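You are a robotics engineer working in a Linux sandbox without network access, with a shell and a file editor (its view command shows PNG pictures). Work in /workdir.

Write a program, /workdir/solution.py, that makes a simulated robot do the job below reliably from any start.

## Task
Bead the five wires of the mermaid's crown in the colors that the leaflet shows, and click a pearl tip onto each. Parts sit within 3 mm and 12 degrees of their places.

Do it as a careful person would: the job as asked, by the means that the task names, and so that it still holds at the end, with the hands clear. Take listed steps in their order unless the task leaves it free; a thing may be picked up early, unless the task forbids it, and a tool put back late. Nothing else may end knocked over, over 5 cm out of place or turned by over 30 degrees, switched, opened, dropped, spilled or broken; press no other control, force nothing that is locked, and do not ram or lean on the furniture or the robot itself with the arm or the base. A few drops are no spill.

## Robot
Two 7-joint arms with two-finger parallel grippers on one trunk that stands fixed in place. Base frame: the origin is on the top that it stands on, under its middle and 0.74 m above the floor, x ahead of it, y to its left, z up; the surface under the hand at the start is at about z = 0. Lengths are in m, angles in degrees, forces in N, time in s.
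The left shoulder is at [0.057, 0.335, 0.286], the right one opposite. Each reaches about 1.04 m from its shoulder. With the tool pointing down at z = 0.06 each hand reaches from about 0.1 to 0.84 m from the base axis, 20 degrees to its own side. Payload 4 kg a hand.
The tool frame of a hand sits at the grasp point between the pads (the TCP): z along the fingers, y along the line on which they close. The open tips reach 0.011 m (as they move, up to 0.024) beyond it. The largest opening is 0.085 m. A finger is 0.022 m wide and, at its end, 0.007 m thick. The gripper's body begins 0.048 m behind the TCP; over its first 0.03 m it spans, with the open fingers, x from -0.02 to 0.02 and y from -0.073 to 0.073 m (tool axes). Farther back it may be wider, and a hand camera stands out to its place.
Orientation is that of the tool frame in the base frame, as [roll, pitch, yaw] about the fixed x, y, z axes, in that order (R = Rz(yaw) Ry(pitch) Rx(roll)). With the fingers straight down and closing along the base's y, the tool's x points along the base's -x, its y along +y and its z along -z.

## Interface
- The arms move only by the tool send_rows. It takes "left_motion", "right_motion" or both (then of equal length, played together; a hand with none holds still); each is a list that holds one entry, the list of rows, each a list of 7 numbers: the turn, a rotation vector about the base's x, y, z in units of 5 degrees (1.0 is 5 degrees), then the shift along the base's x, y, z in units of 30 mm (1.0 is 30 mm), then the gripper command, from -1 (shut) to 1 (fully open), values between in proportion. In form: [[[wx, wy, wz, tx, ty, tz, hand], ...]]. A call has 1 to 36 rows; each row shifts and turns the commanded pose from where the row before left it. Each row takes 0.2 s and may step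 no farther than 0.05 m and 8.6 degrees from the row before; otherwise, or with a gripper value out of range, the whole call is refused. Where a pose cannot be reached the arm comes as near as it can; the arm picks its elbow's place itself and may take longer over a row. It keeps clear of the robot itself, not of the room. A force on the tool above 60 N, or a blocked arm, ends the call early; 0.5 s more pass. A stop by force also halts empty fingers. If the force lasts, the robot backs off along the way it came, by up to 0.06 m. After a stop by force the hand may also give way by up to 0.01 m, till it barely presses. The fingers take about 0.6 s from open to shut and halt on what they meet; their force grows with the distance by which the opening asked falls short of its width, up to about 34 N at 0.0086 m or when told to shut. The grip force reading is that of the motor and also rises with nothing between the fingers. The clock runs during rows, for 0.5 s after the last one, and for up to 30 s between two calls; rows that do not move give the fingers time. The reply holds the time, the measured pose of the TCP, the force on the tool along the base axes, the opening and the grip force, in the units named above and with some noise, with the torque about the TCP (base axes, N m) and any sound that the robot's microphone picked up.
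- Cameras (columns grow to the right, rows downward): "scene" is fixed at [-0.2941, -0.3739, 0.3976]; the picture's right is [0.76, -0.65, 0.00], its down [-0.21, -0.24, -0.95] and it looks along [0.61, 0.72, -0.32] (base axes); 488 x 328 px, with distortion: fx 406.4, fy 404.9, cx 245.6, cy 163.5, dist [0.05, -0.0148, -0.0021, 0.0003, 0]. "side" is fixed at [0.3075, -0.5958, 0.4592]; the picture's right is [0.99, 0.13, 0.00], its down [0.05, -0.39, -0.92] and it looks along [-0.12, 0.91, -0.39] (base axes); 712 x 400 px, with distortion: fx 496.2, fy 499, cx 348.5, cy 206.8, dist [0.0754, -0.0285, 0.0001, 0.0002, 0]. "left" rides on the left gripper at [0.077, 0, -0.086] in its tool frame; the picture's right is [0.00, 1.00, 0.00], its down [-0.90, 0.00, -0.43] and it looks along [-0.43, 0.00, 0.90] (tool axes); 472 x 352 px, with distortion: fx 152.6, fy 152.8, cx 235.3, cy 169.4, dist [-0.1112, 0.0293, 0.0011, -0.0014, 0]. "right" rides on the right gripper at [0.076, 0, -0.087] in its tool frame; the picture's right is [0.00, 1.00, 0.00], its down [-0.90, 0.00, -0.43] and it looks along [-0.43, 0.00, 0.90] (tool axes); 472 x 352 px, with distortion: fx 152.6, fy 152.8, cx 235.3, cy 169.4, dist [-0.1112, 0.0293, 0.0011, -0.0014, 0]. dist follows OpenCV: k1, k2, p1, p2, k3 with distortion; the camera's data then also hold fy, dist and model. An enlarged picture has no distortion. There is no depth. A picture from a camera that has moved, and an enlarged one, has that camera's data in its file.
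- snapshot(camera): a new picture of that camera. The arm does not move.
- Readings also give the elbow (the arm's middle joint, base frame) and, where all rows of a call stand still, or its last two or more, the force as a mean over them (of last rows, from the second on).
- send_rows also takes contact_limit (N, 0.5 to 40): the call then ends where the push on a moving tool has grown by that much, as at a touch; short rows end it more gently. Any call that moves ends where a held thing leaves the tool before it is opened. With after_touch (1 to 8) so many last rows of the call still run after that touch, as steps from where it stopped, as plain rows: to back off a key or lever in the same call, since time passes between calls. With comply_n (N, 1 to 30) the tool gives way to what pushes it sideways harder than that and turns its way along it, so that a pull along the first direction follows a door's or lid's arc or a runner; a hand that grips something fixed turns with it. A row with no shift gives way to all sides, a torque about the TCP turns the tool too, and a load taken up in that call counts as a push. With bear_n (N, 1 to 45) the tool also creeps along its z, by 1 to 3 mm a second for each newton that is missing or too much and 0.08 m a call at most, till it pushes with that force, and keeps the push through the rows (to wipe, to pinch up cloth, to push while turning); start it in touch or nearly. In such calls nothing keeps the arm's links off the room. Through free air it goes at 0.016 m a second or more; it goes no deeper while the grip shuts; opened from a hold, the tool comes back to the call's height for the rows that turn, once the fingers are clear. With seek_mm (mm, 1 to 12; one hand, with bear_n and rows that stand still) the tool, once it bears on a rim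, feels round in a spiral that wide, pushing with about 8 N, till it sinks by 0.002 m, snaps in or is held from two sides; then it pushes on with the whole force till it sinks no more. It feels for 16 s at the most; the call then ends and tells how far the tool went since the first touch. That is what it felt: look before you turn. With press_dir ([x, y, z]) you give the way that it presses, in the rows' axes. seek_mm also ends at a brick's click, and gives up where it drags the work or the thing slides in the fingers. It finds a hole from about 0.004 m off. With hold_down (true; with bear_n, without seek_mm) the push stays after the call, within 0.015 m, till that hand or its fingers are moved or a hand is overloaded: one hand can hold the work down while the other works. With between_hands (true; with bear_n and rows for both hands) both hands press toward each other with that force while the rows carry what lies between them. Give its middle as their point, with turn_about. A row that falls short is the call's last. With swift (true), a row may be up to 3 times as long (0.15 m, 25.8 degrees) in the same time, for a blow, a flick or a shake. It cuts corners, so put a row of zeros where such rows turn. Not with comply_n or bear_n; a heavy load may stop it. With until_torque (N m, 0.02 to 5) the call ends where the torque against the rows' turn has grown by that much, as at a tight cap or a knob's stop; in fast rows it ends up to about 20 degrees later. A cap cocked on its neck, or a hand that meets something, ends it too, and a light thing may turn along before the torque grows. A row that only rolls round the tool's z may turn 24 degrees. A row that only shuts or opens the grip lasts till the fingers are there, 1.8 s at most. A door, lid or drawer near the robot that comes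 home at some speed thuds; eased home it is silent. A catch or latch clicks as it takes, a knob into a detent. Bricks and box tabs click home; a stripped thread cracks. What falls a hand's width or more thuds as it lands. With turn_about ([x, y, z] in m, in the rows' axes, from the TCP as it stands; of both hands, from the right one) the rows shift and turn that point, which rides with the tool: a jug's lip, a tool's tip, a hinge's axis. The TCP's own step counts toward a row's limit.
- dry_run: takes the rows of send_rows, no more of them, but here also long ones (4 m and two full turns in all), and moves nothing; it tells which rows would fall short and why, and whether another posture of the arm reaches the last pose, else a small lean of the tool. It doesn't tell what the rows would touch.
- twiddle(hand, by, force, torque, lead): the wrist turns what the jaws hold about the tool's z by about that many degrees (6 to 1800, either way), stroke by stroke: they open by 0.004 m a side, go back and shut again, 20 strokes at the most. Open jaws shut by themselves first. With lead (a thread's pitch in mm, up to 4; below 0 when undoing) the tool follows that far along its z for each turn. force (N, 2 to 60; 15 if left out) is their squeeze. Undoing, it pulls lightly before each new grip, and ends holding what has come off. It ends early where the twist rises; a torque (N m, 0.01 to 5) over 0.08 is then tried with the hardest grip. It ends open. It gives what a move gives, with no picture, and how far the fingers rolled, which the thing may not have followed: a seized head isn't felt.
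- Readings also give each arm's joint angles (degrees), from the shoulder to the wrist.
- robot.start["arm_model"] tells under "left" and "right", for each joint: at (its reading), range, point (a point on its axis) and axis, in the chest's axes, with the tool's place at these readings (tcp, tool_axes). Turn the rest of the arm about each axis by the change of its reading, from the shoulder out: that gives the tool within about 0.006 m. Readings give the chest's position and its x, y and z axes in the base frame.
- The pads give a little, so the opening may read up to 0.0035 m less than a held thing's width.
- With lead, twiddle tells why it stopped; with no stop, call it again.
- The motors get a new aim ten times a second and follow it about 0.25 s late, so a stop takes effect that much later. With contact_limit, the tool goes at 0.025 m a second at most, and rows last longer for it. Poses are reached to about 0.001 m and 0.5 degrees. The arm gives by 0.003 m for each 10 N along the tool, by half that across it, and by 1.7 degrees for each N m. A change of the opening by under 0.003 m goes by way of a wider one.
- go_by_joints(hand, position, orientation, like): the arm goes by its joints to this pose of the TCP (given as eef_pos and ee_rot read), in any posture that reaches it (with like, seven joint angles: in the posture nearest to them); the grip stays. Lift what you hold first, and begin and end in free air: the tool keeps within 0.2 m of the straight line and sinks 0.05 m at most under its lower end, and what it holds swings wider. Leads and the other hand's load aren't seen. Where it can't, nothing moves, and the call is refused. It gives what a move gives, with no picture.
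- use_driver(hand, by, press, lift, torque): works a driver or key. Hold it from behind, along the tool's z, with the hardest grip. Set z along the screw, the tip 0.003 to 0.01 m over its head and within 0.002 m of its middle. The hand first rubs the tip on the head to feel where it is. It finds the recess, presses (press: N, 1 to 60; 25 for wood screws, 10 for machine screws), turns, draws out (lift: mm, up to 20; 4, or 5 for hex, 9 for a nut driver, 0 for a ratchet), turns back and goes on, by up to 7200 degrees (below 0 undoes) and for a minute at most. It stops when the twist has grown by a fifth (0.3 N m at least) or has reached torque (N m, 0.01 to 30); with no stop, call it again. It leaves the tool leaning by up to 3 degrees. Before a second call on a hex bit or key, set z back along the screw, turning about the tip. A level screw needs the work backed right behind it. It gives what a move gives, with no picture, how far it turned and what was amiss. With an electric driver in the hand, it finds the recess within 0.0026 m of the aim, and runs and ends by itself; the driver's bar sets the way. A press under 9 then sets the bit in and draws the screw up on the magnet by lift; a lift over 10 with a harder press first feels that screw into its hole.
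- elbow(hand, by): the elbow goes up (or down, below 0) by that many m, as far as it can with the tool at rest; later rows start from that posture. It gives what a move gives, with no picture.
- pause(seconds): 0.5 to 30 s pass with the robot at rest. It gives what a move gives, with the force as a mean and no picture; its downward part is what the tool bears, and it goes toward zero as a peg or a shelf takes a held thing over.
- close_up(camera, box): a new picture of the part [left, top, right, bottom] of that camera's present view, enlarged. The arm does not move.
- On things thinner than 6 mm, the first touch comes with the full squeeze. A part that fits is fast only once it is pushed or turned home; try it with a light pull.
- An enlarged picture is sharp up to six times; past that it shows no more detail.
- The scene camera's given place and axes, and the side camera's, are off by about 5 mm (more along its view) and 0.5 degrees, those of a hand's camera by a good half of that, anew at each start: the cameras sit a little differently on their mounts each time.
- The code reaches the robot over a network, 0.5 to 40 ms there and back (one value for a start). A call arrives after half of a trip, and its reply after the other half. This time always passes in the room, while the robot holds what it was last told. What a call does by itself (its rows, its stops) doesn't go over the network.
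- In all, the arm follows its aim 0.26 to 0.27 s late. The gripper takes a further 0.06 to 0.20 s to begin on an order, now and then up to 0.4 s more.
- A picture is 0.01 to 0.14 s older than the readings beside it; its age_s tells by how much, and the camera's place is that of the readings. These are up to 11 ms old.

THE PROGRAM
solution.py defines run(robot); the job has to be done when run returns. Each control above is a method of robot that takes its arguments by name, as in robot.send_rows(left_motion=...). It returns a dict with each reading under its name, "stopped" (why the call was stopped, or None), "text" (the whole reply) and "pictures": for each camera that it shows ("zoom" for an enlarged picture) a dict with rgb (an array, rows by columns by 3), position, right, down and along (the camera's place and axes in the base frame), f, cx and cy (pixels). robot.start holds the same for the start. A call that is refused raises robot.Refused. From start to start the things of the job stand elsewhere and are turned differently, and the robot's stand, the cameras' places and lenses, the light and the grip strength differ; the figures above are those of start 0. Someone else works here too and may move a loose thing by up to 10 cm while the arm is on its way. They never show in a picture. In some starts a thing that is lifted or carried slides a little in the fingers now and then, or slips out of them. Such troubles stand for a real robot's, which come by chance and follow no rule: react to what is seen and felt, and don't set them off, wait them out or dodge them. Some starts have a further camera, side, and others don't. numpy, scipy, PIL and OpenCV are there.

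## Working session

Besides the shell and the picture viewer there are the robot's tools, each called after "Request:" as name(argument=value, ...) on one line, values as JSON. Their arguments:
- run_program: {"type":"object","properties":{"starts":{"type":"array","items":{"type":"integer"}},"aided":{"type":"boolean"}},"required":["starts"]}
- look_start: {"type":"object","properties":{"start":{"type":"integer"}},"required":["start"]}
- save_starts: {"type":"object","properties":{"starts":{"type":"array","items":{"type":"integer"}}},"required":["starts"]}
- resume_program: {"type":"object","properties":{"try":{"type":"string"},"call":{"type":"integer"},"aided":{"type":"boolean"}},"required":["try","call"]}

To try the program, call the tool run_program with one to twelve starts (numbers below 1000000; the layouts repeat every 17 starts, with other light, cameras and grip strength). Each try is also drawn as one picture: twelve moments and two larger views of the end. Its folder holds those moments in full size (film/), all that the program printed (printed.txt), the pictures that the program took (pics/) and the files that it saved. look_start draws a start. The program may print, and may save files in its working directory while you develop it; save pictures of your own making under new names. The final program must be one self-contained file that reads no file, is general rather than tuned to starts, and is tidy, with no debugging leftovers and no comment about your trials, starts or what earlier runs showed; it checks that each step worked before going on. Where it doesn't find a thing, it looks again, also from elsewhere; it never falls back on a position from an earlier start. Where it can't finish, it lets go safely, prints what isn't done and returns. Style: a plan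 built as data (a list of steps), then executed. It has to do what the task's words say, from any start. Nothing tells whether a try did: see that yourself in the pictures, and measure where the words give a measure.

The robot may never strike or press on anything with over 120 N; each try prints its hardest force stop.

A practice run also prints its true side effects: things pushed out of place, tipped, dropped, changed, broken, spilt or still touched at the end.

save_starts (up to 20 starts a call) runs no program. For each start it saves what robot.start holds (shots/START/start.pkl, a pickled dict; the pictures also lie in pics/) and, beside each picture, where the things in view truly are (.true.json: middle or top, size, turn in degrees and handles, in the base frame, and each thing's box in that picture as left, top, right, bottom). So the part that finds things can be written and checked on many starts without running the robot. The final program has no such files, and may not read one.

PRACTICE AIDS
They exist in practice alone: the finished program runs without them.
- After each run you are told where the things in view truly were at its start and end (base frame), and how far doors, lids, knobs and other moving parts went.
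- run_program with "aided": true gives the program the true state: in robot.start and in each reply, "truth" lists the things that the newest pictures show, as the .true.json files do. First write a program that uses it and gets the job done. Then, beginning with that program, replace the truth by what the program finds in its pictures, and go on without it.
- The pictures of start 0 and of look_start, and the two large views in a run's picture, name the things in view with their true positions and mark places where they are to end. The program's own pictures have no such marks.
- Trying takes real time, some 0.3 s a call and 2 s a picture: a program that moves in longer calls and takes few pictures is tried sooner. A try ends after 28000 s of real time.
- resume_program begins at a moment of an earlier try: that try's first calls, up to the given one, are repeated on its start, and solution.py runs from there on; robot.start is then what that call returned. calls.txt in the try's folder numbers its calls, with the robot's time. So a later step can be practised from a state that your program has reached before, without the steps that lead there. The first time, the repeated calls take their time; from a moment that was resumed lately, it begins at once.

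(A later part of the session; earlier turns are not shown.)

View /workdir/v/end030b.png

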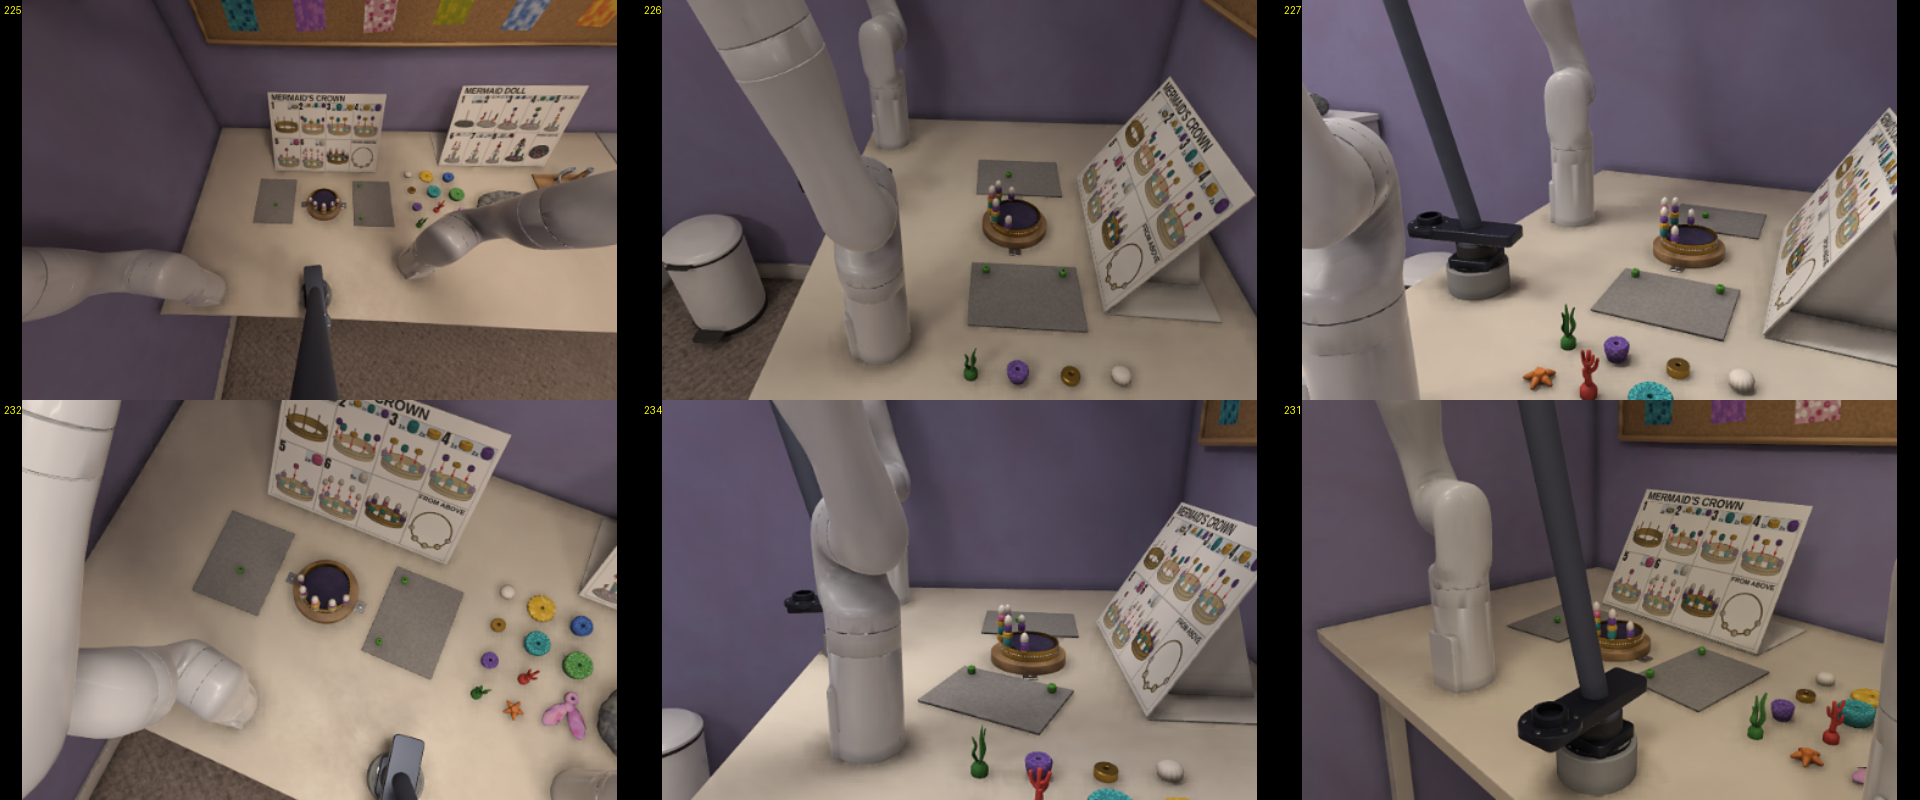

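```bash
cd /workdir && python - <<'E'
from PIL import Image, ImageDraw
import glob
W=Image.new('RGB',(1500,1000))
for i,(s,x,y,h) in enumerate(((225,324,203,24),(226,370,212,40),(227,402,230,42),(232,324,192,40),(234,382,236,42))):
    im=Image.open(sorted(glob.glob(f'runs/030_start{s}/film/*.png'))[-1]).convert('RGB').crop((x-h,y-h,x+h,y+h)).resize((500,500),Image.LANCZOS)
    ImageDraw.Draw(im).text((4,4),str(s),fill=(255,255,0))
    W.paste(im,(500*(i%3),500*(i//3)))
W.save('v/end030c.png')
E
cmp solution.py runs/030_start224/solution.py && echo same; grep -n "#" solution.py | grep -v -- "----" | head -20; cat runs/030_start2*/printed.txt | sort | uniq -c
```

```text
same
293:# Its frame lies in the middle of the band, level with the wires' collars, x to the middle wire.
392:# A part's frame lies in its middle, with z along its hole and towards a tip's point.
615:# The leaflet's frame lies in the middle of its lower edge, x to its right and y up the page.
992:# Most obstacles are upright posts, given as (x, y, radius, bottom, top).
      1 Mishap in 'mount a purple bead on wire 2': the purple bead has slipped from the fingertips.
      1 Mishap in 'mount a purple bead on wire 5': the purple bead has been moved.
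      1 Mishap in 'mount a teal bead on wire 3': the teal bead has slipped from the fingertips.
     12 The crown is finished.
```

View /workdir/v/end030c.png

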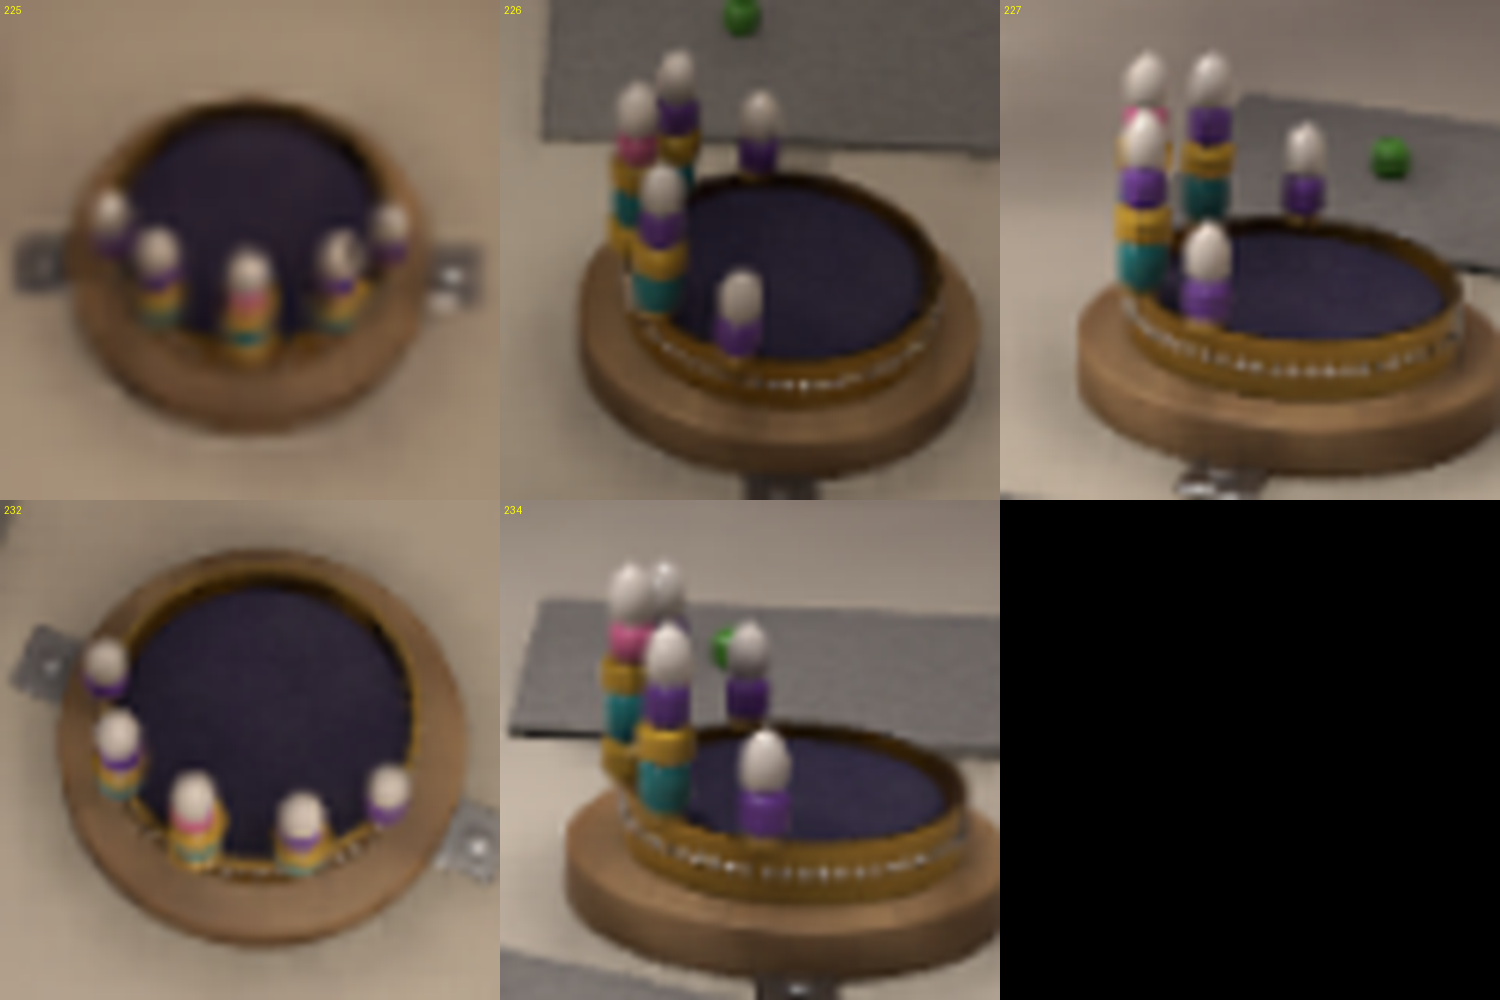

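Request:
run_program(starts=[236,237,238,239,240])

```text
start 236: the program ran to its end; ended at 814 s after 517 calls; force stops 0; side effects: none; picture: runs/031_start236/film.png
truly, at the start (base frame, m): purple bead middle [0.471, -0.105, 0.007], turned 110.0 degrees; teal bead middle [0.5, 0.501, 0.008], turned -145.0 degrees; yellow bead middle [0.205, 0.268, 0.005], turned 157.0 degrees; purple bead middle [0.161, 0.104, 0.007], turned 40.0 degrees; yellow bead middle [0.233, 0.548, 0.005], turned -38.0 degrees; teal bead middle [0.171, 0.236, 0.008], turned 98.0 degrees; yellow bead middle [0.423, -0.058, 0.005], turned 118.0 degrees; pink bead middle [0.289, 0.283, 0.006], turned 146.0 degrees; teal bead middle [0.315, -0.03, 0.013], turned 122.0 degrees; yellow bead middle [0.066, -0.065, 0.005], turned -163.0 degrees; purple bead middle [0.239, 0.385, 0.007], turned 85.0 degrees; purple bead middle [0.198, 0.476, 0.007], turned -171.0 degrees; pearl tip middle [0.315, 0.541, 0.009], turned -58.0 degrees; pearl tip middle [0.229, 0.327, 0.009], turned 124.0 degrees; pearl tip middle [0.302, 0.373, 0.014], turned -116.0 degrees; pearl tip middle [0.125, 0.18, 0.009], turned -45.0 degrees
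truly, at the end (base frame, m): purple bead middle [0.302, 0.17, 0.047], turned 118.0 degrees; teal bead middle [0.276, 0.228, 0.058], turned -137.0 degrees; yellow bead middle [0.279, 0.195, 0.061], turned 167.0 degrees; purple bead middle [0.326, 0.267, 0.047], turned 18.0 degrees; yellow bead middle [0.276, 0.228, 0.071], turned -47.0 degrees; teal bead middle [0.279, 0.195, 0.048], turned 137.0 degrees; yellow bead middle [0.294, 0.257, 0.061], turned 112.0 degrees; pink bead middle [0.276, 0.228, 0.082], turned 91.0 degrees; teal bead middle [0.294, 0.256, 0.048], turned 116.0 degrees; yellow bead middle [0.276, 0.228, 0.045], turned 143.0 degrees; purple bead middle [0.294, 0.256, 0.073], turned 80.0 degrees; purple bead middle [0.279, 0.194, 0.073], turned 170.0 degrees; pearl tip middle [0.28, 0.195, 0.088], turned -177.0 degrees; pearl tip middle [0.276, 0.228, 0.096], turned 124.0 degrees; pearl tip middle [0.325, 0.267, 0.063], turned -134.0 degrees; pearl tip middle [0.294, 0.256, 0.089], turned -47.0 degrees
The crown is finished.

start 237: the program ran to its end; ended at 1038 s after 638 calls; force stops 0; side effects: none; picture: runs/031_start237/film.png
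truly, at the start (base frame, m): purple bead middle [0.282, -0.073, 0.007], turned -150.0 degrees; teal bead middle [0.313, 0.348, 0.008], turned -146.0 degrees; yellow bead middle [0.224, 0.222, 0.005], turned 130.0 degrees; purple bead middle [0.146, 0.085, 0.007], turned -125.0 degrees; yellow bead middle [0.39, 0.492, 0.01], turned -87.0 degrees; teal bead middle [0.35, 0.513, 0.013], turned 108.0 degrees; yellow bead middle [0.171, 0.241, 0.005], turned -55.0 degrees; pink bead middle [0.126, 0.28, 0.006], turned -140.0 degrees; teal bead middle [0.161, -0.054, 0.008], turned 122.0 degrees; yellow bead middle [0.397, -0.011, 0.01], turned -57.0 degrees; purple bead middle [0.193, 0.176, 0.007], turned 62.0 degrees; purple bead middle [0.41, 0.414, 0.012], turned -83.0 degrees; pearl tip middle [0.217, 0.447, 0.007], turned -88.0 degrees; pearl tip middle [0.487, 0.427, 0.009], turned 154.0 degrees; pearl tip middle [0.228, 0.33, 0.009], turned 28.0 degrees; pearl tip middle [0.323, -0.092, 0.009], turned -76.0 degrees
truly, at the end (base frame, m): purple bead middle [0.325, 0.267, 0.047], turned -151.0 degrees; teal bead middle [0.281, 0.194, 0.048], turned -134.0 degrees; yellow bead middle [0.281, 0.194, 0.061], turned 171.0 degrees; purple bead middle [0.293, 0.255, 0.073], turned 131.0 degrees; yellow bead middle [0.277, 0.226, 0.071], turned -59.0 degrees; teal bead middle [0.277, 0.226, 0.058], turned 134.0 degrees; yellow bead middle [0.294, 0.255, 0.061], turned -29.0 degrees; pink bead middle [0.277, 0.226, 0.082], turned -138.0 degrees; teal bead middle [0.294, 0.255, 0.048], turned 104.0 degrees; yellow bead middle [0.277, 0.227, 0.045], turned -42.0 degrees; purple bead middle [0.305, 0.17, 0.047], turned 86.0 degrees; purple bead middle [0.281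, 0.194, 0.073], turned -146.0 degrees; pearl tip middle [0.281, 0.194, 0.088], turned -163.0 degrees; pearl tip middle [0.305, 0.171, 0.063], turned 123.0 degrees; pearl tip middle [0.324, 0.268, 0.063], turned 12.0 degrees; pearl tip middle [0.293, 0.255, 0.088], turned -76.0 degrees
Mishap in 'mount a purple bead on wire 5': the purple bead has slipped from the fingertips.
Mishap in 'mount a pearl tip on wire 4': the pearl tip does not show between the fingertips.
The crown is finished.

start 238: the program ran to its end; ended at 871 s after 577 calls; force stops 0; side effects: none; picture: runs/031_start238/film.png
truly, at the start (base frame, m): purple bead middle [0.123, 0.171, 0.007], turned -155.0 degrees; teal bead middle [0.179, 0.345, 0.008], turned -61.0 degrees; yellow bead middle [0.385, 0.347, 0.01], turned -146.0 degrees; purple bead middle [0.223, -0.004, 0.012], turned -174.0 degrees; yellow bead middle [0.234, 0.24, 0.005], turned -87.0 degrees; teal bead middle [0.515, 0.497, 0.008], turned 123.0 degrees; yellow bead middle [0.3, 0.31, 0.005], turned 43.0 degrees; pink bead middle [0.192, -0.071, 0.006], turned 51.0 degrees; teal bead middle [0.398, -0.053, 0.013], turned 89.0 degrees; yellow bead middle [0.185, 0.129, 0.005], turned -8.0 degrees; purple bead middle [0.476, 0.448, 0.012], turned 124.0 degrees; purple bead middle [0.448, 0.43, 0.012], turned 74.0 degrees; pearl tip middle [0.482, 0.403, 0.009], turned -170.0 degrees; pearl tip middle [0.21, 0.173, 0.009], turned -125.0 degrees; pearl tip middle [0.355, 0.011, 0.014], turned 128.0 degrees; pearl tip middle [0.203, 0.071, 0.007], turned -74.0 degrees
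truly, at the end (base frame, m): purple bead middle [0.324, 0.269, 0.047], turned -157.0 degrees; teal bead middle [0.282, 0.195, 0.048], turned 27.0 degrees; yellow bead middle [0.282, 0.194, 0.061], turned 167.0 degrees; purple bead middle [0.306, 0.172, 0.047], turned -129.0 degrees; yellow bead middle [0.293, 0.256, 0.061], turned -58.0 degrees; teal bead middle [0.277, 0.227, 0.058], turned 137.0 degrees; yellow bead middle [0.277, 0.227, 0.071], turned 41.0 degrees; pink bead middle [0.277, 0.227, 0.082], turned 80.0 degrees; teal bead middle [0.294, 0.256, 0.048], turned 89.0 degrees; yellow bead middle [0.277, 0.227, 0.045], turned -8.0 degrees; purple bead middle [0.282, 0.194, 0.073], turned 61.0 degrees; purple bead middle [0.294, 0.255, 0.073], turned 58.0 degrees; pearl tip middle [0.293, 0.255, 0.088], turned 160.0 degrees; pearl tip middle [0.277, 0.227, 0.096], turned -126.0 degrees; pearl tip middle [0.324, 0.268, 0.063], turned 172.0 degrees; pearl tip middle [0.281, 0.194, 0.089], turned -147.0 degrees
The crown is finished.

start 239: the program ran to its end; ended at 868 s after 566 calls; force stops 0; side effects: none; picture: runs/031_start239/film.png
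truly, at the start (base frame, m): purple bead middle [0.391, -0.032, 0.012], turned 116.0 degrees; teal bead middle [0.361, 0.5, 0.008], turned -7.0 degrees; yellow bead middle [0.284, -0.071, 0.005], turned -103.0 degrees; purple bead middle [0.178, -0.051, 0.007], turned -81.0 degrees; yellow bead middle [0.196, 0.341, 0.005], turned 178.0 degrees; teal bead middle [0.479, 0.529, 0.008], turned -144.0 degrees; yellow bead middle [0.373, 0.324, 0.008], turned 154.0 degrees; pink bead middle [0.262, 0.012, 0.011], turned -56.0 degrees; teal bead middle [0.164, 0.198, 0.008], turned 175.0 degrees; yellow bead middle [0.116, 0.17, 0.005], turned -34.0 degrees; purple bead middle [0.427, 0.399, 0.012], turned -28.0 degrees; purple bead middle [0.21, 0.286, 0.007], turned -142.0 degrees; pearl tip middle [0.344, 0.571, 0.009], turned -17.0 degrees; pearl tip middle [0.403, 0.497, 0.009], turned -49.0 degrees; pearl tip middle [0.286, 0.329, 0.009], turned -55.0 degrees; pearl tip middle [0.143, 0.121, 0.009], turned -165.0 degrees
truly, at the end (base frame, m): purple bead middle [0.295, 0.256, 0.073], turned 111.0 degrees; teal bead middle [0.277, 0.229, 0.058], turned 65.0 degrees; yellow bead middle [0.278, 0.229, 0.045], turned -91.0 degrees; purple bead middle [0.326, 0.268, 0.047], turned -100.0 degrees; yellow bead middle [0.281, 0.196, 0.061], turned -156.0 degrees; teal bead middle [0.281, 0.195, 0.048], turned 138.0 degrees; yellow bead middle [0.277, 0.229, 0.071], turned 127.0 degrees; pink bead middle [0.277, 0.229, 0.082], turned -60.0 degrees; teal bead middle [0.295, 0.256, 0.048], turned 171.0 degrees; yellow bead middle [0.295, 0.257, 0.061], turned -38.0 degrees; purple bead middle [0.281, 0.195, 0.073], turned -92.0 degrees; purple bead middle [0.304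, 0.172, 0.047], turned -101.0 degrees; pearl tip middle [0.281, 0.195, 0.088], turned -122.0 degrees; pearl tip middle [0.277, 0.228, 0.096], turned -49.0 degrees; pearl tip middle [0.295, 0.256, 0.089], turned -56.0 degrees; pearl tip middle [0.304, 0.171, 0.063], turned -134.0 degrees
The crown is finished.

start 240: the program ran to its end; ended at 781 s after 525 calls; force stops 0; side effects: none; picture: runs/031_start240/film.png
truly, at the start (base frame, m): purple bead middle [0.125, -0.11, 0.007], turned 52.0 degrees; teal bead middle [0.509, 0.505, 0.008], turned -95.0 degrees; yellow bead middle [0.461, -0.103, 0.005], turned 30.0 degrees; purple bead middle [0.345, -0.052, 0.012], turned 95.0 degrees; yellow bead middle [0.173, 0.397, 0.005], turned -42.0 degrees; teal bead middle [0.152, 0.177, 0.008], turned -73.0 degrees; yellow bead middle [0.088, 0.035, 0.005], turned 72.0 degrees; pink bead middle [0.371, -0.021, 0.011], turned -29.0 degrees; teal bead middle [0.14, 0.027, 0.008], turned 122.0 degrees; yellow bead middle [0.17, 0.122, 0.005], turned -117.0 degrees; purple bead middle [0.204, 0.424, 0.007], turned 117.0 degrees; purple bead middle [0.267, 0.576, 0.007], turned -148.0 degrees; pearl tip middle [0.17, 0.491, 0.009], turned -68.0 degrees; pearl tip middle [0.145, 0.364, 0.009], turned 32.0 degrees; pearl tip middle [0.445, 0.449, 0.014], turned -71.0 degrees; pearl tip middle [0.145, -0.055, 0.009], turned -90.0 degrees
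truly, at the end (base frame, m): purple bead middle [0.324, 0.267, 0.047], turned 115.0 degrees; teal bead middle [0.277, 0.224, 0.058], turned 143.0 degrees; yellow bead middle [0.277, 0.224, 0.071], turned 30.0 degrees; purple bead middle [0.307, 0.169, 0.047], turned 156.0 degrees; yellow bead middle [0.283, 0.191, 0.061], turned -157.0 degrees; teal bead middle [0.283, 0.192, 0.048], turned -75.0 degrees; yellow bead middle [0.293, 0.253, 0.061], turned 26.0 degrees; pink bead middle [0.278, 0.225, 0.082], turned -30.0 degrees; teal bead middle [0.293, 0.253, 0.048], turned -177.0 degrees; yellow bead middle [0.277, 0.224, 0.045], turned -117.0 degrees; purple bead middle [0.293, 0.253, 0.073], turned 99.0 degrees; purple bead middle [0.282, 0.191, 0.073], turned 121.0 degrees; pearl tip middle [0.307, 0.169, 0.063], turned -158.0 degrees; pearl tip middle [0.278, 0.225, 0.096], turned 30.0 degrees; pearl tip middle [0.324, 0.267, 0.063], turned -87.0 degrees; pearl tip middle [0.294, 0.254, 0.088], turned -45.0 degrees
Mishap in 'mount a yellow bead on wire 4': the yellow bead has been moved.
The crown is finished.
```

```bash
cd /workdir && python - <<'E'
from PIL import Image, ImageDraw
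import glob
W=Image.new('RGB',(1920,800))
for i,s in enumerate(range(236,241)):
    im=Image.open(sorted(glob.glob(f'runs/031_start{s}/film/*.png'))[-1]).convert('RGB')
    ImageDraw.Draw(im).text((4,4),str(s),fill=(255,255,0))
    W.paste(im,(640*(i%3),400*(i//3)))
W.save('v/end031.png')
E
cmp solution.py runs/031_start236/solution.py && echo same
```

```text
same
```

View /workdir/v/end031.png

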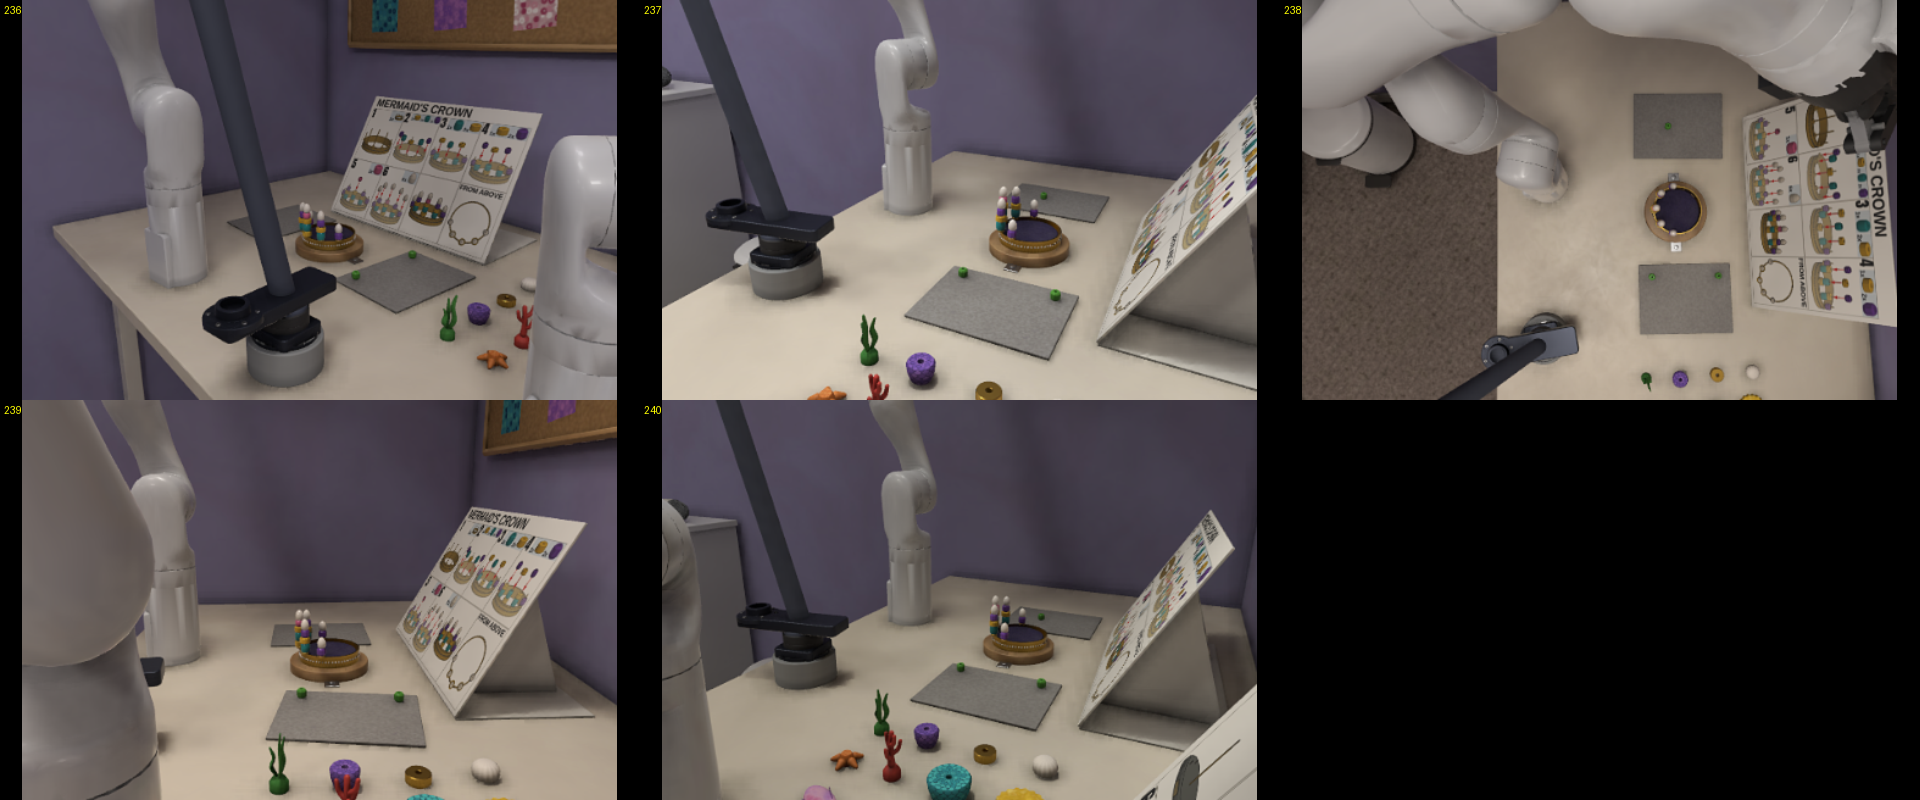

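```bash
cd /workdir && python - <<'E'
from PIL import Image, ImageDraw
import glob
W=Image.new('RGB',(1350,900))
for i,(s,x,y,h) in enumerate(((236,327,232,38),(237,385,224,44),(238,394,210,38),(239,326,246,42),(240,374,230,40))):
    im=Image.open(sorted(glob.glob(f'runs/031_start{s}/film/*.png'))[-1]).convert('RGB').crop((x-h,y-h,x+h,y+h)).resize((450,450),Image.LANCZOS)
    ImageDraw.Draw(im).text((4,4),str(s),fill=(255,255,0))
    W.paste(im,(450*(i%3),450*(i//3)))
W.save('v/end031c.png')
E
```

```text
(no output)
```

View /workdir/v/end031c.png

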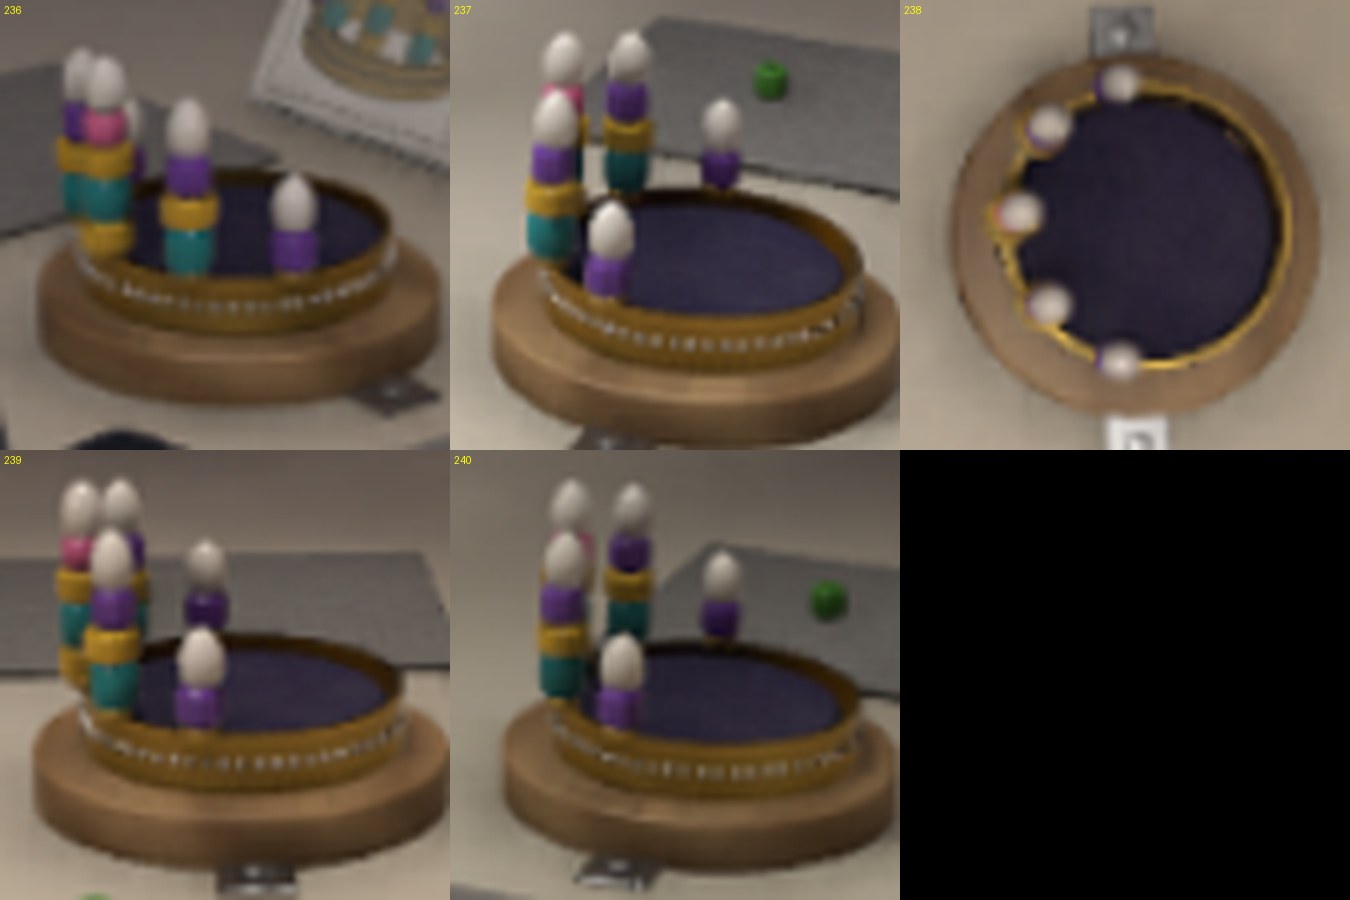

